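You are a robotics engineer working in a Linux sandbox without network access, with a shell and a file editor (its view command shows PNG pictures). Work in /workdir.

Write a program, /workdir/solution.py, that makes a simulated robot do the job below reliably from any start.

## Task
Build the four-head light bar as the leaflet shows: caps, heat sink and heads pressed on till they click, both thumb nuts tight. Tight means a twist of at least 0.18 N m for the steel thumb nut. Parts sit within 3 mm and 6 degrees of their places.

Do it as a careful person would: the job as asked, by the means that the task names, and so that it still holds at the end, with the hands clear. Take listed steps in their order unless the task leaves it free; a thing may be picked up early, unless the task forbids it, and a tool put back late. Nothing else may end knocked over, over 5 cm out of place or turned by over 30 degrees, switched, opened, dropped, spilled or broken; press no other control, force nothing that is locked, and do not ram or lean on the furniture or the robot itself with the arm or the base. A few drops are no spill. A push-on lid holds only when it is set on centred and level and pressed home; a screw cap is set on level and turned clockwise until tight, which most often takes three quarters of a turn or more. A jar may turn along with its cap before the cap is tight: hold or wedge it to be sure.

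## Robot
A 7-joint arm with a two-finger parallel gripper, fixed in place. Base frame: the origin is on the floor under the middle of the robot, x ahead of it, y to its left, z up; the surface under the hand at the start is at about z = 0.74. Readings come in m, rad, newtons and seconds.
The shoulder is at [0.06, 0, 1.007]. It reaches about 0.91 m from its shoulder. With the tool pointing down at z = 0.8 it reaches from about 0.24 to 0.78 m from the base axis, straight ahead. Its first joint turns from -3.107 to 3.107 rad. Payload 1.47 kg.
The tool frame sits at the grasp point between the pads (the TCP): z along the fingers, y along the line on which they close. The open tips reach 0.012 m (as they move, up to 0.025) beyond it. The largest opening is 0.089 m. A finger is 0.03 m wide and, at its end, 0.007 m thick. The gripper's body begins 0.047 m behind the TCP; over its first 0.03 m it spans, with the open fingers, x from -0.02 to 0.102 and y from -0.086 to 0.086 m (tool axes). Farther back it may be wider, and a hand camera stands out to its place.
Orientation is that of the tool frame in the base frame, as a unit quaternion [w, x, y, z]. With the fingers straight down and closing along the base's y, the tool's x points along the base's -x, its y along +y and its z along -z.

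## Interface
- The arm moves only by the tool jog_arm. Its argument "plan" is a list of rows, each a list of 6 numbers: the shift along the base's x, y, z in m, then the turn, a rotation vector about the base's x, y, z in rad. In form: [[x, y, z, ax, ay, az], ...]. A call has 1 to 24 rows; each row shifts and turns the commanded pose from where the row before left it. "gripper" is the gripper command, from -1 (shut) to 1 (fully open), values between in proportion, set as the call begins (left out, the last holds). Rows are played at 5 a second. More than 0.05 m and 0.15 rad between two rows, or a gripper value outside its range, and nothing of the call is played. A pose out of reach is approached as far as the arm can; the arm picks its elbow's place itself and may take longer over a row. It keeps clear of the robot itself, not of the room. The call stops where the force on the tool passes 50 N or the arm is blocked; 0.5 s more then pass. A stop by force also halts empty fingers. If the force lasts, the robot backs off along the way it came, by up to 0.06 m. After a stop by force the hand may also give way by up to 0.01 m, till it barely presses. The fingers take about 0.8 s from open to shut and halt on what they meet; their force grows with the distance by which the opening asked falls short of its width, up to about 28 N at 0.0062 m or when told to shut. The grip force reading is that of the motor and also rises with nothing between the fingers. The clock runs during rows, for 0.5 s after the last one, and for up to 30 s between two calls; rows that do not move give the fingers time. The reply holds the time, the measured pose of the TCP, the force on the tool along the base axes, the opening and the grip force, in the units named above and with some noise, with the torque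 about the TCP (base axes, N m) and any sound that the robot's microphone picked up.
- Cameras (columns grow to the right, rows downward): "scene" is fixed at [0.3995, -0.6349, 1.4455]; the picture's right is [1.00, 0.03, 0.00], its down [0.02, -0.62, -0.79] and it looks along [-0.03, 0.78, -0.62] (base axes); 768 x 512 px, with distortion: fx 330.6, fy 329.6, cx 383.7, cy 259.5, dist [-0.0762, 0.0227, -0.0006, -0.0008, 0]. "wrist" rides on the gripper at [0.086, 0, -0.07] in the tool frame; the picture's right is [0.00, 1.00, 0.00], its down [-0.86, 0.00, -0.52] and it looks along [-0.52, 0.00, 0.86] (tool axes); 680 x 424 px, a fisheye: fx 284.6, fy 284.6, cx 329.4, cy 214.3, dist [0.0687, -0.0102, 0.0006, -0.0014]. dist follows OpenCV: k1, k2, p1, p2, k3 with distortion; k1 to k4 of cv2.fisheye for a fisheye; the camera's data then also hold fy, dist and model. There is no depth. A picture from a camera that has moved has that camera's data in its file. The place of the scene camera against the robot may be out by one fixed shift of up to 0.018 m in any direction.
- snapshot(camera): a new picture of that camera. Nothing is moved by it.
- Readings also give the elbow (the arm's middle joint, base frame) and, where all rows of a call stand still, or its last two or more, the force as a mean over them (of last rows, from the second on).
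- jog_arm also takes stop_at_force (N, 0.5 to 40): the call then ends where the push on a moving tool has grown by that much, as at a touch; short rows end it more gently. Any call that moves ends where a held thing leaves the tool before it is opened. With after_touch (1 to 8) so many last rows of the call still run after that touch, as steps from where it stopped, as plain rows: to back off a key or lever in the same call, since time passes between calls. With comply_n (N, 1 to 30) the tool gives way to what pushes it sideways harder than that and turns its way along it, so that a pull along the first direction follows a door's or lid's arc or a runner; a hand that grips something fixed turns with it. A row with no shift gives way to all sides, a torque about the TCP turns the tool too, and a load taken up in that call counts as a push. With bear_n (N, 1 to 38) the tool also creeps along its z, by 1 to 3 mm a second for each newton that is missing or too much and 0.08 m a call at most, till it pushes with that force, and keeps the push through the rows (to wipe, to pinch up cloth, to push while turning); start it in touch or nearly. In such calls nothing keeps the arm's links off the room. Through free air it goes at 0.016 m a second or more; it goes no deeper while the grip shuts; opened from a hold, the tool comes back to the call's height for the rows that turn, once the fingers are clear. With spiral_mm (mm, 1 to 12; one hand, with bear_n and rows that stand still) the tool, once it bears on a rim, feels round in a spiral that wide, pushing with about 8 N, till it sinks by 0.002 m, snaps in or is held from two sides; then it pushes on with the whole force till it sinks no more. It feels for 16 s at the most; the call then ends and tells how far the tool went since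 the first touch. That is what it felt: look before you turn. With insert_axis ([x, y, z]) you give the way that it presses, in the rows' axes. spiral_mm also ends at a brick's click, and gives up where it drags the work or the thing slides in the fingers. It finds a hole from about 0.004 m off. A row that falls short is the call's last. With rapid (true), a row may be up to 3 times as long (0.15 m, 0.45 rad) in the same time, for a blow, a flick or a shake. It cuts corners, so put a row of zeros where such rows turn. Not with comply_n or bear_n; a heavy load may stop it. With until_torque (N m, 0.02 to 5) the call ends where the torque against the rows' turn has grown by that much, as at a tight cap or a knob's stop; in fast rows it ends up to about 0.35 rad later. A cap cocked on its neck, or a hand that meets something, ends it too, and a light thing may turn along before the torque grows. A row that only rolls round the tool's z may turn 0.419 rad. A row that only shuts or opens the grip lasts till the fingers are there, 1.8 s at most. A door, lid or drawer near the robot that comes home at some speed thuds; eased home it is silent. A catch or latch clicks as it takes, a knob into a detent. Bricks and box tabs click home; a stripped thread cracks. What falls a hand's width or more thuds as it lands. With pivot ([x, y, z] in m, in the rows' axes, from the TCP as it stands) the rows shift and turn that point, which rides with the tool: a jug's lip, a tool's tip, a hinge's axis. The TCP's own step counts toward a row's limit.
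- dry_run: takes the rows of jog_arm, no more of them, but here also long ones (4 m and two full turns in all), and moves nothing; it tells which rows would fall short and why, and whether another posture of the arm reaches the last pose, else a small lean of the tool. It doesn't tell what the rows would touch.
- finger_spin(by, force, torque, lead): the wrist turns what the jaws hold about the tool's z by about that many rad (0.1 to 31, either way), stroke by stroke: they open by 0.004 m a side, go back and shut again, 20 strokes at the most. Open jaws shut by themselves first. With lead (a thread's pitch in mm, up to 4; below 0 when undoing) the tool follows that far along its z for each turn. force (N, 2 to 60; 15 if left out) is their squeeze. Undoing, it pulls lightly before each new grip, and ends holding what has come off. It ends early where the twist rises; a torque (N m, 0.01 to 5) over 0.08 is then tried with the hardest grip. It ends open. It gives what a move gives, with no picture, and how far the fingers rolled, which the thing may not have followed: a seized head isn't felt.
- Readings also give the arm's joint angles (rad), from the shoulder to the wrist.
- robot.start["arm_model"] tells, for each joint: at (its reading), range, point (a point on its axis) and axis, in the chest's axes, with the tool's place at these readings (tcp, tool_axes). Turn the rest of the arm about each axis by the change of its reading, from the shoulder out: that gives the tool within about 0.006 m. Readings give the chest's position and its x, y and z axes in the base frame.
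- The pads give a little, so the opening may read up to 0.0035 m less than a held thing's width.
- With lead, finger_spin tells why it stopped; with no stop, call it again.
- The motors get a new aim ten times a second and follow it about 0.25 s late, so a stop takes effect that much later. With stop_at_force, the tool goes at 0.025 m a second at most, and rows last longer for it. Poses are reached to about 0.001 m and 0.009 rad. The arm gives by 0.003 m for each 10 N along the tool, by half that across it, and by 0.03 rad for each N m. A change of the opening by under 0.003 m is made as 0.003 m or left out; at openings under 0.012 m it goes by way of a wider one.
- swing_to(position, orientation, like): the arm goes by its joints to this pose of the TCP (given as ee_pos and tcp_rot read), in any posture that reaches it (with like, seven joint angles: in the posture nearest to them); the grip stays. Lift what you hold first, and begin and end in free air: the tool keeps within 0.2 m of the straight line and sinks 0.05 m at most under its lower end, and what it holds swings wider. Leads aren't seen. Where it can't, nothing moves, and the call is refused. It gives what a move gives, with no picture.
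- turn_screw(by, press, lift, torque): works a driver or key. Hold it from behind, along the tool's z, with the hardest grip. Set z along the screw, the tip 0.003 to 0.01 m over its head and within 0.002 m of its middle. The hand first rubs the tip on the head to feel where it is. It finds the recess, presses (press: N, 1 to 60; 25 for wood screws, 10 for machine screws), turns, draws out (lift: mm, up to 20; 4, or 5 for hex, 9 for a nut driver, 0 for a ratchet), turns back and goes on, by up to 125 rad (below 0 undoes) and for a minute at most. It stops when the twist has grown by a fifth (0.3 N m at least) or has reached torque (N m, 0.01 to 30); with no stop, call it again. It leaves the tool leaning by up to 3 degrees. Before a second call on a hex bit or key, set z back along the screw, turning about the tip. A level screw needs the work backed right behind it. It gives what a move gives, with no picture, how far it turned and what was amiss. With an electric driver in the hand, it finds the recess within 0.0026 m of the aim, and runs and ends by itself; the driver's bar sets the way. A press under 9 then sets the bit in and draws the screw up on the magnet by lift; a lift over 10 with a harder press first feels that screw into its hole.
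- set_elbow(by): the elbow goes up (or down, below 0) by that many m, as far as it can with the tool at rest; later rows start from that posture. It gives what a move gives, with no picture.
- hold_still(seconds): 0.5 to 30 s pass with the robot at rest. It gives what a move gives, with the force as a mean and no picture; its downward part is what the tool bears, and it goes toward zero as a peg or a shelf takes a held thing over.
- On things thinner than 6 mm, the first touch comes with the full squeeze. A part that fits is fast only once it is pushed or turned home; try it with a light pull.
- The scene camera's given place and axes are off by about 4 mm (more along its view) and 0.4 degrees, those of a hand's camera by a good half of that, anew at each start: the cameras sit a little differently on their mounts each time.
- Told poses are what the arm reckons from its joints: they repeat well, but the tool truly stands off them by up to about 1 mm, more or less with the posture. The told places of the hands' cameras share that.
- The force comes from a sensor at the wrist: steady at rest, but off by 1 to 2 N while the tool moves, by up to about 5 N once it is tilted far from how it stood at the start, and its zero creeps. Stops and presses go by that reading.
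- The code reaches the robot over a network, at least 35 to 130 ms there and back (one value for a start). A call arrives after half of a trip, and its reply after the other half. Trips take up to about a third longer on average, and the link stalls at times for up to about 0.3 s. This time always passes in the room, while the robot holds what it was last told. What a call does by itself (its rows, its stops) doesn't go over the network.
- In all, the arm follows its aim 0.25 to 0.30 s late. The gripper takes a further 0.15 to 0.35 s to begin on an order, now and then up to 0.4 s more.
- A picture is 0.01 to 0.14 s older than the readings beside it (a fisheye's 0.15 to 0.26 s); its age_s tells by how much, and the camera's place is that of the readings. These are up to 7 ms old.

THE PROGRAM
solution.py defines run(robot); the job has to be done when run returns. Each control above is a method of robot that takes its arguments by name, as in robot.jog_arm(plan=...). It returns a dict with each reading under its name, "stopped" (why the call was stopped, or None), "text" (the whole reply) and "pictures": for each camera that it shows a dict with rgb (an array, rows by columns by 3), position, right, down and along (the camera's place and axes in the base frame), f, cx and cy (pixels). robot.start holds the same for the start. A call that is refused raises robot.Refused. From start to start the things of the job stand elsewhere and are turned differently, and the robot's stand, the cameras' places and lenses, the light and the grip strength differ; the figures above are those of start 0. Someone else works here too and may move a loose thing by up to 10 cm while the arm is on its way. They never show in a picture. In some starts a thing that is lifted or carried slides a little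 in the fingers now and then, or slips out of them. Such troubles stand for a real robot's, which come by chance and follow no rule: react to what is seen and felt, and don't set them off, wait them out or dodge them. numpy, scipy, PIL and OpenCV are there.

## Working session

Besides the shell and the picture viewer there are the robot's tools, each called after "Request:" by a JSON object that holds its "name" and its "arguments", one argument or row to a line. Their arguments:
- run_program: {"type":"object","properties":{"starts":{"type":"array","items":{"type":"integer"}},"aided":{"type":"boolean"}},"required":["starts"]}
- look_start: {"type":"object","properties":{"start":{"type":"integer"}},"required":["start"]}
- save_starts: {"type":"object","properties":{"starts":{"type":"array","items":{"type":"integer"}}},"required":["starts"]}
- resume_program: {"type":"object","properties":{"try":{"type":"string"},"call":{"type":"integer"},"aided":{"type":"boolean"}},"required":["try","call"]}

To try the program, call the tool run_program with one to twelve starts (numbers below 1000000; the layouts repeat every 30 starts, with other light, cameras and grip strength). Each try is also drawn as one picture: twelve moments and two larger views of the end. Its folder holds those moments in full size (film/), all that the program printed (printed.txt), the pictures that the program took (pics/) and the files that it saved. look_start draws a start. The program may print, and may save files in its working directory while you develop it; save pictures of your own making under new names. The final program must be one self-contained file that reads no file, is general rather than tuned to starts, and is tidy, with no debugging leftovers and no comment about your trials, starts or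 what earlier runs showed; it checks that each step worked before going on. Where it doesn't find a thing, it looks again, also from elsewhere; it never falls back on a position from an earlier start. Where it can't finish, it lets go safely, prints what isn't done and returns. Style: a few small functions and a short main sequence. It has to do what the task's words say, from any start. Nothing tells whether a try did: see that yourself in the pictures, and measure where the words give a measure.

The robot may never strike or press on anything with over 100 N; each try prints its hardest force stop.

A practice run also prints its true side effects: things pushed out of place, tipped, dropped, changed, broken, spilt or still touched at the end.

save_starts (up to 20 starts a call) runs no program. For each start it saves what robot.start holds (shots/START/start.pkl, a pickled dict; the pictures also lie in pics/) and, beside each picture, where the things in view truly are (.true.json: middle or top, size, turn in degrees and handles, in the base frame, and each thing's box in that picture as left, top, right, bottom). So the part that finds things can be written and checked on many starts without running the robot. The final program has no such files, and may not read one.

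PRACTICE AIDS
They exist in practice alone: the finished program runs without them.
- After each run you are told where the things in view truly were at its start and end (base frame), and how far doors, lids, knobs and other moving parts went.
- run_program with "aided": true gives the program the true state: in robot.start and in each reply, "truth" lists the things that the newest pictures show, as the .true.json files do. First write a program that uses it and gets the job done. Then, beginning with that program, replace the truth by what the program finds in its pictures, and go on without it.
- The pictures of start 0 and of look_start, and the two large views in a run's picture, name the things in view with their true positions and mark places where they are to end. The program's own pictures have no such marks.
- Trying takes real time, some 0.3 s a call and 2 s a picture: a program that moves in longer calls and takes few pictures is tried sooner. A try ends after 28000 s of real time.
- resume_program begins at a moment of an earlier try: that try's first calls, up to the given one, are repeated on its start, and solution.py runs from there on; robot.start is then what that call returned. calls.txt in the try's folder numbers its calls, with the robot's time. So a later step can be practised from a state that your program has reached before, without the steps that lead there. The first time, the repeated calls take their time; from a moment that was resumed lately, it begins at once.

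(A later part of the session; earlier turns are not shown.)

```bash
cd /workdir; cat src/f_stray.py src/g_plan.py
```

```text
# ---------------------------------------------------------------- finding a part that has fallen

def all_round(count):
    """Directions spread evenly over the sphere."""
    z, angle = np.linspace(-1, 1, 2 * count + 1)[1::2], np.arange(count) * math.pi * (3 - math.sqrt(5))
    return np.c_[np.sqrt(1 - z * z) * np.cos(angle), np.sqrt(1 - z * z) * np.sin(angle), z]


SIGHTS = all_round(300)


def hull_edges(hull, spacing):
    """Short pieces of a hull's edges: their middles, their runs and the normals of their two faces."""
    pieces = []
    for face, (corners, others) in enumerate(zip(hull.simplices, hull.neighbors)):
        for corner, other in enumerate(others):
            a, b = hull.points[np.delete(corners, corner)]
            normals, count = hull.equations[[face, other], :3], math.ceil(norm(b - a) / spacing)
            if face < other and normals[0] @ normals[1] < 0.9999:
                pieces += [(a + (b - a) * (i + 0.5) / count, (b - a) / count, *normals) for i in range(count)]
    return pieces


def first_hits(hulls, points, sight):
    """How far beyond each point a look from this side meets a hull, with the normal there and which it is."""
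    depths, normals = [], []
    for hull in hulls:
        planes = hull.equations
        rate = planes[:, :3] @ sight + 1e-9
        reach = (points @ planes[:, :3].T + planes[:, 3]) / rate
        front = np.where(rate > 0, reach, -np.inf)
        depths.append(np.where(front.max(1) < reach[:, rate < 0].min(1) - 1e-5, front.max(1), np.inf))
        normals.append(planes[front.argmax(1), :3])
    nearest, each = np.argmin(depths, 0), np.arange(len(points))
    return np.array(depths)[nearest, each], np.array(normals)[nearest, each], nearest


def some_of(weights, count):
    run = np.cumsum(weights)
    return np.searchsorted(run, (np.arange(count) + 0.5) * run[-1] / count)


@lru_cache
def sketches(kind):
    """What shows of a part from each of the sights: points on its edges, with their runs, their faces'
    normals and their whole length; and points on its faces, with their normals and shades."""
    hulls = [ConvexHull(solid - kind.middle) for solid, _ in kind.shape]
    shades = np.array([shade for _, shade in kind.shape])
    edges = np.array([piece for hull in hulls for piece in hull_edges(hull, kind.size / 15)])
    points, runs, sides = edges[:, 0], edges[:, 1], edges[:, 2:]
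    rays = np.random.default_rng(0).uniform(-0.5, 0.5, (600, 3)) * np.ptp(points, axis=0)
    sharp, rows = sides.prod(1).sum(1) < 0.6, []
    for sight in SIGHTS:
        facing = sides @ sight > 0
        shown = np.flatnonzero(facing.any(1) & (sharp | ~facing.all(1)))
        shown = shown[first_hits(hulls, points[shown], sight)[0] > -0.0003]
        lengths = np.linalg.norm(np.cross(runs[shown], sight), axis=1)
        shown = shown[some_of(lengths, 96)]
        depths, normals, solids = first_hits(hulls, rays, sight)
        hit = some_of(np.isfinite(depths), 96)
        rows.append((points[shown], runs[shown], (sides * facing[..., None])[shown], lengths.sum(),
                     rays[hit] - depths[hit, None] * sight, normals[hit], shades[solids[hit]]))
    return [np.array(column, np.float32) for column in zip(*rows)]


def likeness(view, images, kind, turns, places, stride):
    """How well a picture bears out a part in each of these attitudes and places.

    Its edges have to show, above all those of the faces that the light from above makes bright;
    its faces have to be shaded so, and not to be bare bench."""
    sight = (np.einsum("ni,nij->nj", view.eye - places, turns) @ SIGHTS.T).argmax(1)
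    points, runs, sides, length, spots, normals, shades = (
        table[sight, ::stride] if table.ndim > 1 else table[sight] / table.mean() for table in sketches(kind))
    real, imaginary, bright, bare = images

    def pixels(points):
        return view.project(points @ turns.transpose(0, 2, 1) + places[:, None])

    def at(image, pixels):
        return np.float32(image[tuple(np.clip(np.round(pixels), 0, view.size - 1).astype(int).T[::-1])].T)

    def light(normals):
        return np.maximum(0, np.einsum("n...i,ni->n...", normals, turns[:, 2])) ** 2

    starts, spots = pixels(points), pixels(spots)
    way = (pixels(points + runs) - starts) @ (1, 1j)
    match = ((at(real, starts) + 1j * at(imaginary, starts)) * np.conj(way) / (way + 1e-9)).real
    edges = np.average(match, 1, 0.25 + light(sides).max(2))
    both = np.array([at(bright, spots) + 10, shades * (0.4 + 0.6 * light(normals))])
    seen, due = both / both.mean(2, keepdims=True) - 1
    shading = (2 * (seen * due).mean(1) + 0.01) / ((seen ** 2 + due ** 2).mean(1) + 0.01)
    return (edges - 0.2) * np.sqrt(length) + 0.5 * shading - 0.7 * at(bare, spots).mean(1)


def clues(view, kind, blur):
    """A picture's edges, brightness and what can't be this part, for a search that may be off by blur pixels."""
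    bare = 1 - np.nan_to_num(view.stuff["part"], nan=1) * view.free
    if kind is CAP:
        bare = np.clip(2 - view.channel("blue") / 30, 0, 1)
    lines = ndimage.gaussian_filter(view.lines(), blur) * 2.5 * blur
    lines /= np.maximum(1, abs(lines))
    return np.float16([lines.real, lines.imag, ndimage.gaussian_filter(view.channel("bright"), blur - 1), bare])


def varied(turns, places, scores, count):
    """The indices of the best scores, with a handicap for each better one that is tilted and placed alike."""
    groups = np.c_[np.digitize(turns[:, 2, 2], (-0.7, 0.7, 0.98)), np.round(places[:, :2] / 0.03)]
    order, better = np.argsort(-scores)[:30 * count], Counter()
    handicaps = []
    for group in map(tuple, groups[order]):
        better[group] += 1
        handicaps.append(4 * better[group] / count)
    return order[np.argsort(handicaps - scores[order])[:count]]


class Search:
    """Tries a part in many attitudes and places against some pictures."""

    def __init__(self, views, kind, bar, known):
        self.views, self.kind, self.relief = views, kind, Relief(bar, solids_of(known))
        self.lookalikes = [(thing.middle, 0.35 * kind.size) for thing in known if thing.kind is kind]
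        self.lookalikes += [(apply(thing.pose, 0.08 * UP), 0.042) for thing in known if thing.kind is COVER]
        self.random, self.images = np.random.default_rng(0), {}
        self.skin = 0.92 * (np.vstack([skin(s, kind.size / 5) for s in kind.solids]) - kind.middle)

    def focus(self, blur):
        self.images.update((view, clues(view, self.kind, blur)) for view in self.views)

    def clearance(self, turns, places):
        return reduce(np.minimum, (self.relief.gaps(turns @ point + places) for point in self.skin))

    def scores(self, turns, places, stride=1):
        """The mean likeness in the three most telling of the four pictures that show each place best."""
        clarity = np.array([view.clarity(places) * view.sees(places) for view in self.views])
        chosen = (clarity >= np.sort(clarity, 0)[-4:][0]) & (clarity > 0)
        scores = np.full(clarity.shape, -0.3)
        for view, row, some in zip(self.views, scores, chosen):
            row[some] = likeness(view, self.images[view], self.kind, turns[some], places[some], stride)
        return np.sort(scores, 0)[-3:].mean(0)

    def dropped(self, spots):
        """The part lying at these spots, mostly on one of its faces."""
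        count, random = len(spots), self.random
        tilts = np.choose(random.choice(5, count, p=(0.25, 0.3, 0.1, 0.2, 0.15)),
                          [0, TURN / 4, TURN / 2, 0.8 * random.random(count), math.pi * random.random(count)])
        angles = np.c_[random.integers(4, size=count) * TURN / 4, tilts, TURN * random.random(count)]
        turns = Rotation.from_euler("zyz", angles).as_matrix()
        return turns, spots - self.clearance(turns, spots)[:, None] * UP + 0.04 * self.kind.size * UP / 2

    def improved(self, turns, places, step, stride, tries=8):
        """Each attitude and place, or the best of a few near it, with its score."""
        turns, places = np.repeat(turns, tries, 0), np.repeat(places, tries, 0)
        steps = step * self.random.normal(size=(len(turns), 6)) * (self.random.random((len(turns), 6)) < 0.5)
        steps *= self.random.lognormal(0, 0.8, (len(turns), 1))
        steps[::tries] = 0
        turns = Rotation.from_rotvec(steps[:, 3:] / (0.4 * self.kind.size)).as_matrix() @ turns
        places = places + steps[:, :3]
        clearance = self.clearance(turns, places)
        scores = self.scores(turns, places, stride) - 20 * np.maximum(abs(clearance - 0.003) - 0.004, 0)
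        for middle, radius in self.lookalikes:
            scores -= np.linalg.norm(places - middle, axis=1) < radius
        best = scores.reshape(-1, tries).argmax(1) + np.arange(0, len(turns), tries)
        return turns[best], places[best], scores[best]

    def results(self, spots, count):
        """The ways in which the pictures may show the part near these spots, with scores, the best first."""
        spots = spots[self.random.integers(len(spots), size=count)] + self.random.normal(0, 0.002, (count, 3))
        self.focus(2.5)
        turns, places, scores = map(np.concatenate, zip(*(
            self.improved(*self.dropped(some), 0, 3, tries=1) for some in np.array_split(spots, count // 2500))))
        for blur, keep, step, rounds, stride in ((2.5, 600, 0.002, 4, 3), (1.5, 200, 0.001, 8, 2), (1, 48, 0.0006, 16, 1)):
            best = varied(turns, places, scores, keep)
            turns, places = turns[best], places[best]
            self.focus(blur)
            for _ in range(rounds):
                turns, places, scores = self.improved(turns, places, step, stride)
        if self.kind is SLEEVE:     # its two ends are alike
            turns[turns[:, 2, 2] < 0] *= (1, -1, -1)
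        poses = np.tile(np.eye(4), (len(turns), 1, 1))
        poses[:, :3, :3], poses[:, :3, 3] = turns, places - turns @ self.kind.middle
        return [(scores[i], Thing(self.kind, poses[i], astray=True)) for i in np.argsort(-scores)]

    def ratings(self, things):
        """The scores of these things just as they are."""
        self.focus(1)
        return self.scores(np.array([thing.pose[:3, :3] for thing in things]),
                           np.array([thing.middle for thing in things]))


class CoverSearch(Search):
    """The cover is hollow, so that it can hang on the bar at any slant. It keeps about parallel to it."""

    def clearance(self, turns, places):
        return np.full(len(places), 0.003)

    def dropped(self, spots):
        count, random, bar = len(spots), self.random, inverse(self.relief.to_bar)
        angles = np.c_[random.uniform(-1.7, 1.7, count), random.normal(yaw_of(bar), 0.06, count)]
        heights = bar[2, 3] + random.uniform(0.035, 0.13, count)
        return Rotation.from_euler("xz", angles).as_matrix(), np.c_[spots[:, :2], heights]

    def results(self, spots, count):
        score, cover = super().results(spots, count)[0]
        cover.pose, share = fit(self.views, COVER.look, cover.pose, [0.003] * 3 + [0.03, 0.01, 0.01], (4, 3, 2),
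                                frame=cover.pose)
        return [(max(score, share), cover)]


def search_for(views, kind, bar, known):
    return (CoverSearch if kind is COVER else Search)(views, kind, bar, known)


# ---------------------------------------------------------------- planning

MARGINS = {0.008: 0.0, 0.005: 0.4, 0.0025: 1.2}     # room round the hand, and the cost of having no more


@dataclass
class Grasp:
    """A thing, and the tool's pose in the thing's frame."""
    thing: Thing
    grip: Grip
    tool: np.ndarray
    lean: float = 0.0
    skew: float = 0.0
    cost: float = 0.0
    slide: float = 0.0          # how far the thing has slid down in the fingers

    @property
    def pose(self):
        """The tool's pose before the fingers close."""
        return self.thing.pose @ upright((0, 0, 0), self.skew) @ self.tool


@dataclass
class Bench:
    """What is known of the bench, and the arm that works at it."""
    arm: Arm
    fitted: list                    # the bar and what is on it
    loose: list = field(default_factory=list)
    held: Grasp = None
    outline: np.ndarray = None
    surveys: int = 0
    failed: list = field(default_factory=list)      # tool poses at which a grasp didn't work

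    @property
    def bar(self):
        return self.fitted[0].pose

    @property
    def things(self):
        return self.fitted + self.loose

    @property
    def ceiling(self):
        """A height that is safely over everything but the leaflet."""
        return max(s[:, 2].max() for s in solids_of(t for t in self.things if t.kind is not LEAFLET)) + 0.025

    @property
    def carried(self):
        """The held thing, where it is now."""
        return Thing(self.held.thing.kind, shifted(self.arm.tool @ inverse(self.held.tool), -self.held.slide * UP))

    def free_places(self, kind):
        taken = [apply(inverse(self.bar), thing.pose[:3, 3]) / MM for thing in self.fitted if thing.kind is kind]
        return [place for place in kind.seat.places if all(apart(place, other) > 10 for other in taken)]

    def relief(self, margin, without=None):
        return Relief(self.bar, solids_of(t for t in self.things if t is not without), margin)

    def body(self):
        """Points on the hand and on what it holds, with some room for that to slide, in the tool frame."""
        if not self.held:
            return hand_points(MAX_GAP - 0.07, 0.035)
        skins = apply(self.carried.pose, np.vstack([skin(solid, 0.008) for solid in self.held.thing.kind.solids]))
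        return np.vstack([hand_points(self.held.grip.width * MM), apply(inverse(self.arm.tool), skins - 0.01 * UP)])

    def inland(self, point):
        """How far a point is from the bench's edge."""
        return cv2.pointPolygonTest(self.outline, (float(point[0]), float(point[1])), True)


def crowding(reliefs, points):
    """The cost of having the hand's points this near to other things."""
    return next((cost for relief, cost in zip(reliefs, MARGINS.values())
                 if relief.headroom(points) > 0.0008), math.inf)


def reachable(bench, T, relief):
    """Whether the arm gets to T without touching anything, and can lift a thing from there."""
    joints = bench.arm.posture(T)
    return (joints is not None and relief.headroom(bench.arm.forearm(joints)) > 0
            and bench.arm.posture(shifted(T, (bench.ceiling - BENCH_Z) * UP)) is not None)


def has_failed(bench, T):
    return any(apart(T[:, 3], other[:, 3]) < 0.02 and norm(T - other) < 0.3 for other in bench.failed)


def awkwardness(bench, grasp, reliefs):
    """A cost that grows with the tool's roll and with what is in its way or its sight."""
    T = grasp.pose
    if has_failed(bench, T):
        return math.inf
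    hidden = reliefs[-1].hides(grasp.thing.middle + 0.01 * UP, apply(T, bench.arm.camera[:3, 3]) + 0.1 * UP)
    return crowding(reliefs, apply(T, grasp.grip.points)) + hidden + 0.1 * abs(bench.arm.polar(T)[5])


def best_first(bench, thing, options):
    """Those of these grasps that the arm can do, the best first."""
    reliefs = [bench.relief(margin, without=thing) for margin in MARGINS]
    queue = sorted((grasp.cost + abs(grasp.lean) + grasp.lean ** 2 + abs(grasp.skew), index, False, grasp)
                   for index, grasp in enumerate(options))
    while queue and queue[0][0] < math.inf:
        cost, index, weighed, grasp = heapq.heappop(queue)
        if not weighed:
            heapq.heappush(queue, (cost + awkwardness(bench, grasp, reliefs), index, True, grasp))
        elif reachable(bench, grasp.pose, reliefs[1]):
            grasp.cost = cost
            yield grasp


def grasps(thing, grips):
    """The ways to take a thing in these grips, of which the earlier are the better."""
    for rank, grip in enumerate(grips):
        for yaw, lean, shift, skew in itertools.product(grip.yaws, grip.leans, grip.shifts, grip.skews):
            yield Grasp(thing, grip, grip.pose(yaw, lean, shift), lean, skew, rank)


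def crossings(thing):
    """Tool poses in a stray's frame, near to fingers down, that close across its core.

    Each is at a point by which the core can be held, and comes with the width there and a cost."""
    core, up = thing.kind.core, thing.pose[2, :3]
    half = np.ptp(core, axis=0) / 2
    flats = half * (bool(thing.kind.period), bool(thing.kind.period), 1)
    sides = [(math.cos(yaw), math.sin(yaw), 0) for yaw in (turns(4) if thing.kind.period else ANY)]
    for across in np.array([*sides, UP, -UP]):
        if abs(across @ up) < 0.55:
            level = np.cross(up, across) / norm(np.cross(up, across))
            axes = np.c_[level, across, np.cross(level, across)]
            offsets = np.array([(0, 0, 0), (0.6, 0, 0), (-0.6, 0, 0), (0, 0, -0.6)]) @ axes.T * flats
            for offset in np.unique(np.round(offsets / 0.003), axis=0) * 0.003:
                T = pose(core.mean(0) + offset)
                T[:3, :3] = axes
                yield T, 2 * norm(half * across), 2 * abs(across @ up) + norm(offset / half)


def stray_grasps(thing):
    """The ways to take a part that lies anyhow, with the cost of how it can then be set down."""
    kind = thing.kind
    if thing.pose[2, 2] > 0.8:
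        yield from (replace(grasp, cost=grasp.cost + 2) for grasp in grasps(thing, kind.grips + kind.other_grips))
    points = np.vstack([skin(solid) for solid in kind.solids]) if kind.period else kind.core
    for (T, width, cost), lean, along, depth in itertools.product(
            crossings(thing), LEANS, (0, 6, -6, 12, -12), (8, 4, 2)):
        tool = T @ pose(turn=(0, lean, 0)) @ pose((along * MM, 0, depth * MM - tip_depth(width)))
        x, y, z = apply(inverse(tool), points).T
        in_the_way = (abs(x) < 0.017) & (abs(y) > width / 2 + 0.0012) & (z < tip_depth(width) + 0.002)
        if not in_the_way.any() and z.min() > -0.04:
            grasp = Grasp(thing, Grip(width / MM), tool, lean)
            total = cost + 0.02 * abs(along) + 2 / depth + resting(grasp)[0]
            for play in (8, 4):
                yield Grasp(thing, Grip(width / MM, play=play), tool, lean, cost=total + 5 / play)


def fitting_grasp(bench, things):
    """The best grasp in which one of these things can be fitted straight away, or None."""
    options = [next(best_first(bench, thing, grasps(thing, thing.kind.grips)), None)
               for thing in things if thing.pose[2, 2] > 0.8 or thing.kind is COVER]
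    return min(filter(None, options), key=lambda grasp: grasp.cost, default=None)


def free_spots(bench, thing):
    """Places on the bench within easy reach that have room for the thing, the best first."""
    relief = bench.relief(0, without=thing)
    room = cv2.distanceTransform((relief.heights == 0).astype(np.uint8), cv2.DIST_L2, 3) * MM
    radius, spots = radius_of(thing.kind.solids), []
    for x, y in itertools.product(*(np.arange(low, high, 0.025) for low, high in AREA.T)):
        point = apply(bench.bar, (x, y, 0))
        column, row = np.round(((x, y) - relief.LOW) / MM).astype(int)
        spare = min(room[row, column], bench.inland(point) - 0.02) - radius
        if spare > 0.012 and 0.36 < apart(point, bench.arm.shoulder) < 0.66:
            spots.append((abs(apart(point, thing.middle) - 0.2) - 10 * min(spare, 0.06), point))
    return [point for _, point in sorted(spots, key=lambda spot: spot[0])]


def resting(grasp):
    """How badly the grasped thing comes down at best, with the tool's lean and height for that.

    It should stand upright, or else lie on a face, and fall no further than it must."""
    kind, leans = grasp.thing.kind, np.arange(-9, 27) / 20
    ups = np.c_[np.sin(leans), 0 * leans, -np.cos(leans)]
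    part = (ups @ apply(inverse(grasp.tool), np.vstack(kind.solids)).T).min(1)
    hand = (ups @ np.vstack(fingers(FINGER, grasp.grip.width * MM) + PALM).T).min(1) - MM
    tilts = np.arccos(np.clip(ups @ grasp.tool[2, :3], -1, 1))
    topples_at = math.atan2(*np.ptp(kind.core, axis=0)[::2])
    costs = (3 * np.round(tilts / (TURN / 4)) + 4 * (wrap(tilts, TURN / 4) / topples_at) ** 2
             + np.maximum(0, part - hand) / 0.005 + 0.5 * abs(leans - grasp.lean))
    best = costs.argmin()
    return costs[best], leans[best], -min(part[best], hand[best])


def setting(grasp):
    """The tool's pose that brings the grasped thing down at the origin.

    The camera is toward x, unless the thing comes to lie: then the thing's top is."""
    _, lean, height = resting(grasp)
    T = pointing_down(height * UP, 0, lean)
    rest = T @ inverse(grasp.tool)
    turn = -math.atan2(rest[1, 2], rest[0, 2]) if rest[2, 2] < 0.7 else 0
    return upright((0, 0, 0), turn) @ shifted(T, apply(rest, grasp.thing.kind.middle) * (-1, -1, 0))


def parking(bench, grasp):
    """A tool pose for putting the grasped thing down where it can then be taken on, or None."""
    thing, down, onward = grasp.thing, setting(grasp), grasp.thing.kind.grips[0]
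    reliefs = [bench.relief(margin, without=thing) for margin in MARGINS]
    again = [down @ inverse(grasp.tool) @ onward.pose(yaw, onward.leans[0], onward.shifts[0])
             for yaw in onward.yaws[::1 + len(onward.yaws) // 8]]

    def suits(T, grip):
        return (not has_failed(bench, T) and crowding(reliefs, apply(T, grip.points)) < 1
                and reachable(bench, T, reliefs[0]))

    for spot in free_spots(bench, thing)[:150]:
        for roll in (0, 0.5, -0.5, 1, -1, 1.6, -1.6, 2.3, -2.3):
            frame = upright(spot, bench.arm.polar(pose(spot))[0] + roll)
            if suits(frame @ down, grasp.grip) and (thing.astray or any(suits(frame @ T, onward) for T in again)):
                return frame @ down
    return None


def parking_grasp(bench, things):
    """A grasp in which one of these things, or else one that is in their way, can be moved; or None."""
    def distance(other):
        return min((apart(other.middle, thing.middle) for thing in things), default=math.inf)

    near = [t for t in bench.loose if t.kind in SMALL_PARTS and t not in things and distance(t) < 0.1]
    for thing in things + sorted(near, key=distance):
        options = stray_grasps(thing) if thing.astray else grasps(thing, thing.kind.other_grips)
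        for grasp in itertools.islice(best_first(bench, thing, options), 6):
            if parking(bench, grasp) is not None:
                return grasp
    return None


def seat_pose(bar, grasp, place, height):
    """The pose of a grasped part over its place, turned so that the camera is behind the bar."""
    kind = grasp.thing.kind
    spare = wrap(TURN / 4 - kind.seat.yaw - yaw_of(grasp.tool))
    turn = round(spare / kind.period) * kind.period if kind.period else spare
    return bar @ upright(MM * np.array([*place, height]), kind.seat.yaw + turn)


def cheapest_way(cost, start, end):
    """The cells on the cheapest way over a grid of costs."""
    steps = [step for step in itertools.product((-1, 0, 1), repeat=2) if any(step)]
    total = np.full(cost.shape, math.inf)
    total[end] = 0
    for _ in range(sum(cost.shape)):
        total = np.min([total] + [np.roll(total, step, (0, 1)) + norm(step) * cost for step in steps], 0)
    way = [start]
    while way[-1] != end:
        way.append(min((tuple(np.add(way[-1], step) % cost.shape) for step in steps), key=total.__getitem__))
    return way + [end]


def route(bench, start, end):
    """Points from start to end that keep over the bare bench where they can."""
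    near, far = (bench.relief(bench.held.grip.width * MM / 2 + margin).heights[::10, ::10] for margin in (0.035, 0.07))
    heights = np.maximum(near, far - 0.06)
    rows, columns = np.indices(heights.shape)
    points = apply(bench.bar, 10 * MM * np.stack([columns, rows, 0 * rows], -1) + (*Relief.LOW, 0))

    def distances(point):
        return np.linalg.norm((points - point)[..., :2], axis=-1)

    risky = (np.apply_along_axis(bench.inland, -1, points) < 0.06) | (abs(distances(bench.arm.shoulder) - 0.49) > 0.19)
    ends = [np.unravel_index(distances(point).argmin(), heights.shape) for point in (start, end)]
    way = np.array([points[cell] for cell in cheapest_way(1 + heights / 0.015 + 20 * risky, *ends)])
    way = ndimage.gaussian_filter1d(way, 2, axis=0, mode="nearest")
    return way + np.linspace(start - way[0], end - way[-1], len(way))


def low_path(bench, goal):
    """Tool poses that lift the held thing and bring it over the goal, just clear of all on the way."""
    arm, relief, body = bench.arm, bench.relief(0.012), bench.body()
    way = route(bench, arm.tcp, goal[:3, 3])[:, :2]
    run = np.r_[0, np.cumsum(np.linalg.norm(np.diff(way, axis=0), axis=1) + 1e-9)]
    first, last = arm.polar(arm.tool)[3:], arm.polar(goal)[3:]
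    shares = np.linspace(0, 1, 2 + int(max(run[-1] / 0.018, norm(last - first) / 0.1)))
    places = np.transpose([np.interp(shares * run[-1], run, column) for column in way.T])
    poses = [arm.from_polar(*arm.polar(pose((x, y, 0)))[:3], *(first + share * (last - first)))
             for (x, y), share in zip(places, shares)]
    needed = np.array([0.012 - relief.headroom(apply(T, body)) for T in poses])
    needed[[0, -1]] = np.maximum(needed[[0, -1]], (arm.tcp[2], goal[2, 3]))
    index = np.arange(len(poses))
    heights = (needed - 0.014 * np.maximum(0, abs(index[:, None] - index) - 1)).max(1)
    return [shifted(T, height * UP) for T, height in zip(poses, heights)]
```

```bash
cd /workdir; cat tmp/dev.py; cat tmp/sumlog.py; cat tmp/rec.sh; cat tmp/exp_rec.py; cat tmp/s17.py; ls -d runs/* tries/* 2>/dev/null | tail -5; ls
```

```text
# ================================================================ dev logging
import pickle, time, os, traceback
np.set_printoptions(suppress=True, linewidth=200)
DEV = dict(call=0, t=0.0, t0=time.time(), shots=[], bench=None, arm=None)
def kname(k): return k.name
KINDS = {kname(k): k for k in (*PARTS, BAR, STRIP, LEAFLET)}
def truth_of(bench, kind, spot):
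    key = {'heat sink': 'sink', 'thumb nut': 'nut'}.get(kind.name, kind.name)
    c = [x for x in (DEV['shots'][-1]['truth'] if DEV['shots'] else None) or [] if x['name'].endswith(key) and not any(t.kind is kind and not t.astray and apart(t.middle, x['centre']) < 0.008 for t in bench.things)]
    return min(c, key=lambda x: apart(x['centre'], spot), default=None)
def truth_near(bench, kind, spot):
    x = truth_of(bench, kind, spot)
    return f"TRUE {np.round(apply(inverse(bench.bar), x['centre']) / MM).tolist()} {x['tilt']}" if x else ''
def _fmt(a):
    if isinstance(a, np.ndarray): return str(a.round(2).tolist())
    if isinstance(a, (float, np.floating)): return f"{a:.3g}"
    return str(a)
def note(*a):
    with open('log.txt', 'a') as f: f.write(f"#{DEV['call']} {DEV['t']:.0f}s/{time.time()-DEV['t0']:.0f} " + ' '.join(map(_fmt, a)) + '\n')
def rel(bench, T, place=(0, 0)):
    R = inverse(bench.bar) @ T
    return np.r_[R[:3, 3] / MM - (*place, 0), yaw_of(R), lean_of(R)]
def stock(bench):
    DEV['bench'] = bench
    return '; '.join(f"{kname(t.kind)}{'*' * t.astray} {np.round(apply(inverse(bench.bar), t.middle)[:2] / MM).astype(int).tolist()} {getattr(t, 'q', '')}" for t in bench.loose)
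def freeze(bench):
    return dict(fitted=[(kname(t.kind), t.pose) for t in bench.fitted], loose=[(kname(t.kind), t.pose) for t in bench.loose], outline=bench.outline, astray=[t.astray for t in bench.loose],
                mount=bench.arm.mount, surveys=bench.surveys, held=bench.held and (kname(bench.held.thing.kind), bench.held.tool))
def checkpoint(bench):
    DEV['bench'] = bench
    pickle.dump(freeze(bench), open(f"state_{DEV['call']}.pkl", 'wb'))
    note('=== checkpoint', len(bench.fitted) - 1)
def thaw(robot, path):
    st = pickle.load(open(path, 'rb')); arm = Arm(robot); arm.mount = st['mount']; arm.jog([STILL])
    return Bench(arm, [Thing(KINDS[n], T) for n, T in st['fitted']], [Thing(KINDS[n], T, a) for (n, T), a in zip(st['loose'], st.get('astray', [False] * 99))], outline=st['outline'], surveys=st['surveys'])
_KNOWN = {'stopped', 'text', 'time_s', 'ee_pos', 'tcp_rot', 'force', 'moment', 'finger_gap', 'grasp_force', 'joint angles', 'elbow', 'chest position', 'chest axes', 'pictures', 'truth', 'mean force', "joints allow a turn about the tool's z of"}
class Spy:
    def __init__(s, robot):
        s._r = robot; s.start = robot.start; s.Refused = robot.Refused
        pickle.dump({k: v for k, v in robot.start.items()}, open('start.pkl', 'wb'))
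    def __getattr__(s, name):
        def call(**kw):
            try: r = getattr(s._r, name)(**kw)
            except s.Refused as e:
                DEV['call'] += 1; note('REFUSED', name, e); raise
            DEV['call'] += 1; DEV['t'] = r.get('time_s', DEV['t'])
            extra = {k: v for k, v in r.items() if k not in _KNOWN and not k.startswith('stopped in')}
            stop = (r.get('stopped') or '').split(';')[0].replace('the force on the tool changed by as much as was asked', 'touch')
            opts = {k: (round(v, 2) if isinstance(v, float) else v) for k, v in kw.items() if k not in ('plan', 'position', 'orientation', 'like', 'camera')}
            with open('calls.log', 'a') as f:
                f.write(f"#{DEV['call']} {DEV['t']} {name} {len(kw.get('plan', ''))} {np.sum(kw.get('plan', [[0]]), 0).round(4).tolist()} {opts} -> {r.get('ee_pos')} F{r.get('force')} M{r.get('moment')} g{r.get('finger_gap')} J{r.get('joint angles')} {stop} {extra}\n")
            if 'heard' in extra or name == 'finger_spin' or (stop and 'touch' not in stop): note('  >', name, stop, extra)
            if name == 'snapshot':
                arm, bench = DEV['arm'], DEV['bench']
                DEV['shots'].append(dict(call=DEV['call'], tool=arm.tool, gap=arm.gap, mount=arm.mount, state=bench and freeze(bench), truth=r.get('truth'),
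                                         pic={k: v for k, v in r['pictures']['wrist'].items() if k != 'rgb'}))
                pickle.dump(DEV['shots'], open('shots.pkl', 'wb'))
            return r
        return call
_arm_init = Arm.__init__
def _init(self, robot):
    DEV['arm'] = self; _arm_init(self, robot)
Arm.__init__ = _init
_run = run
def run(robot):
    global prepare
    if globals().get('RESUME'):
        DEV['call'] = int(RESUME.split('_')[-1][:-4]); prepare = lambda r: thaw(r, RESUME)
    try: _run(Spy(robot))
    except Exception:
        note(traceback.format_exc()); raise
    note('END')
import sys,re,glob
def show(d,only=None):
    print('=====',d)
    cur=''
    for l in open(d+'/log.txt'):
        l=l.strip()
        m=re.match(r'#(\d+) (\S+) +(.*)',l)
        if not m: print(l); continue
        c,t,r=m.groups()
        r=r.replace('-0.0,','0,').replace('0.0,','0,').replace(', ',',')
        if r.startswith('take'):
            if cur: print(cur)
            a=re.match(r'take (.*?) \[(.*?)\] w (\S+) play (\S+) lean (\S+) skew (\S+) cost (\S+)',r)
            cur=f"#{c} {a[1]}"+(f" w{a[3]}p{a[4]}l{float(a[5]):.1f}s{a[6]}" if float(a[7])>0.9 or abs(float(a[5]))>0.01 else '')
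        elif r.startswith('hover'): cur+=' hov '+r.split()[-1][:4]
        elif r.startswith('close'): cur+=' cl '+r.split()[1].split(',')[0][1:]+'/'+r.split()[-1][:4]
        elif r.startswith('gripped'): cur+=' g'+r.split()[1]
        elif r.startswith('in hand'): p=r.split(); v=eval(p[2]); cur+=f' ih({v[0]:.1f},{v[2]:.1f},{float(p[3]):.2f})/{p[4][:4]}'
        elif r.startswith('slide'): p=r.split(); cur+=f' sl{float(p[1]):.1f}/{p[2][:4]}'
        elif r.split()[0] in('slip','truth','gap'): cur+=' '+r
        elif r.startswith('short'): cur+=' SHORT'
        elif r.startswith('bar '): p=r.split(); v=eval(p[1]); cur+=f' b({v[0]:.1f},{v[1]:.1f})/{p[3][:4]}'
        elif r.split()[0] in('sunk','spiral','pushed'): v=eval(r.split()[1]); cur+=f' {r.split()[0][:2]}({v[0]:.1f},{v[1]:.1f},{v[2]:.1f})'
        elif r.startswith('proud'): cur+=' PR '+r.split()[-3][:5]+' c'+r.split()[-1]
        elif r.startswith('TROUBLE'): cur+=f' !!#{c} '+r[8:50]
        elif r.startswith('parked'): cur+=' parked'
        elif r.startswith('>') and 'heard' in r: cur+=' <'+re.search(r"'heard': '(.*?)'",r)[1]+'>'
        elif r.startswith('> finger_spin'): cur+=' spin'+re.search(r"rolled': ([-\d.]+)",r)[1][:4]
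        elif r.startswith('REFUSED') or r.startswith('detour'): cur+=' '+r[:30]
    print(cur)
for a in sys.argv[2:]: show(f'runs/{sys.argv[1]}_start{a}')
for s in "${@:2}"; do echo "=== $s"; grep -E "DROP|examine|suspects|TROUBLE|take .*\*|parked|GAVE|gap |way |proud|Trace|Error|heard.*thud|limit" runs/$1_start$s/log.txt | sed -E 's/ [0-9]+s\/[0-9]+//; s/\.0([],])/\1/g; s/, /,/g; s/True/*/g; s/False/-/g' | cut -c1-190; done

# ================================================================ recovery practice
MODE = [None]
def tip_on_bench(bench, rng, lean):
    arm = bench.arm
    spots = [p for p in free_spots(bench, bench.held.thing) if apart(p, arm.shoulder) > 0.52 and bench.inland(p) > 0.09 and abs(apply(inverse(bench.bar), p)[0]) > 0.36]
    spot = spots[0]
    bearing = arm.polar(pose(spot))[0] + rng.uniform(-0.3, 0.3)
    lift_clear(bench); arm.rise(0.05)
    high = max(arm.tcp[2], BENCH_Z + 0.2)
    arm.swing_to(pointing_down((*spot[:2], high), bearing, 0.3))
    arm.line_to(pointing_down((*spot[:2], high), bearing, lean))
    arm.line_to(pointing_down((*spot[:2], BENCH_Z + 0.03 + 0.045 * lean), bearing, lean), stop_at_force=8)
    arm.set_gap(MAX_GAP); arm.jog([STILL] * 3)
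    arm.line_to(pointing_down((*spot[:2], high + 0.03), bearing, lean))
    arm.line_to(pointing_down((*spot[:2], high), bearing, 0.3))
    arm.line_to(arm.from_polar(bearing / 2, 0.5, high))
_insert = insert
def insert(bench, place):
    mode, MODE[0] = MODE[0], None
    if not mode: return _insert(bench, place)
    arm, kind, rng = bench.arm, bench.held.thing.kind, DEV['rng']
    note('DROP', kind.name, mode)
    wide = min(MAX_GAP, (bench.held.grip.width + 10) * MM)
    if mode == 'tip':
        tip_on_bench(bench, rng, 1.4)
    elif mode == 'seat':
        goal = seat_pose(bench.bar, bench.held, place, kind.seat.rim + 20) @ bench.held.tool
        carry(bench, goal); approach(arm, shifted(goal, -rng.uniform(0.005, 0.018) * UP))
        arm.set_gap(wide); arm.rise(0.04)
    else:
        at = np.array(place, float) + (rng.uniform(-30, 30), rng.uniform(-28, 28) if place[1] == 0 else -np.sign(place[1]) * rng.uniform(-12, 20))
        carry(bench, seat_pose(bench.bar, bench.held, at, kind.seat.rim + 20) @ bench.held.tool)
        a = rng.uniform(0, TURN)
        arm.jog([[0.008 * math.cos(a), 0.008 * math.sin(a), 0, 0, 0, 0]] * 3, gap=wide); arm.rise(0.04)
    arm.set_gap(0)
    check_grip(bench)
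def _run(robot):
    n = int(os.getcwd().split('start')[-1].split('/')[0]) if 'start' in os.getcwd() else int(abs(robot.start['ee_pos'][0]) * 1e4)
    rng = DEV['rng'] = np.random.default_rng(n); note('seed', n, os.getcwd())
    bench = prepare(robot); checkpoint(bench)
    pick = lambda *m: m[rng.integers(len(m))]
    jobs = [[(SLEEVE, 'bar'), (SLEEVE, 'tip'), (SLEEVE, pick('seat', 'bar')), (MOTOR, pick('bar', 'tip'))],
            [(MOTOR, None), (MOTOR, None), (CAP, 'bar'), (CAP, pick('seat', 'tip')), (BOARD, pick('bar', 'seat')), (SINK, pick('bar', 'seat', 'tip'))],
            [(COVER, pick('bar', 'seat')), (NUT, pick('bar', 'seat', 'tip')), (HEAD, 'bar'), (HEAD, pick('seat', 'tip'))]][n % 3]
    for kind, mode in jobs:
        MODE[0] = mode
        try: persist(bench, kind)
        except Trouble as t: note('GAVE UP', t); break
        checkpoint(bench)
    withdraw(bench)
exec(open('/workdir/tmp/lib.py').read()); exec(open('/workdir/tmp/drops.py').read())
import time, types, resource
def truth_near(*a): return ''
def stock(b): return [(t.kind.name,t.astray) for t in b.loose if t.astray]
def rel(bench, T, place=(0, 0)):
    R = inverse(bench.bar) @ T
    return np.r_[R[:3, 3] / MM - (*place, 0), yaw_of(R), lean_of(R)]
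def mem():
t0=time.time()
def note(*a): print(f"{time.time()-t0:.0f}s",mem(),str(a)[:260],flush=True)
run='019_start137'
calls=iter([s['call'] for s in shots(run) if s['call']>=123])
def pictures_of(bench,spots,d):
    return [shot(run,next(calls)) for _ in spots]
v=shot(run,123)
start=pickle.load(open(f"/workdir/runs/{run}/start.pkl",'rb'))
arm=Arm(types.SimpleNamespace(start=start))
bench=Bench(arm,v.fitted,v.loose,outline=v.s['state']['outline'])
note('start')
_ex=examine
def examine(b,k,spot):
    global calls
    if spot[2]>0 and next(n)>0: calls=iter([345,348,351])
    return _ex(b,k,spot)
n=itertools.count()
take_stock(bench,tour(bench))
g=parking_grasp(bench,[t for t in bench.loose if t.astray]); note('grasp',g is not None)
runs/021_start173
runs/021_start174
runs/021_start175
runs/021_start176
runs/021_start177
pics
runs
shots
solution.py
src
start0
tmp
```

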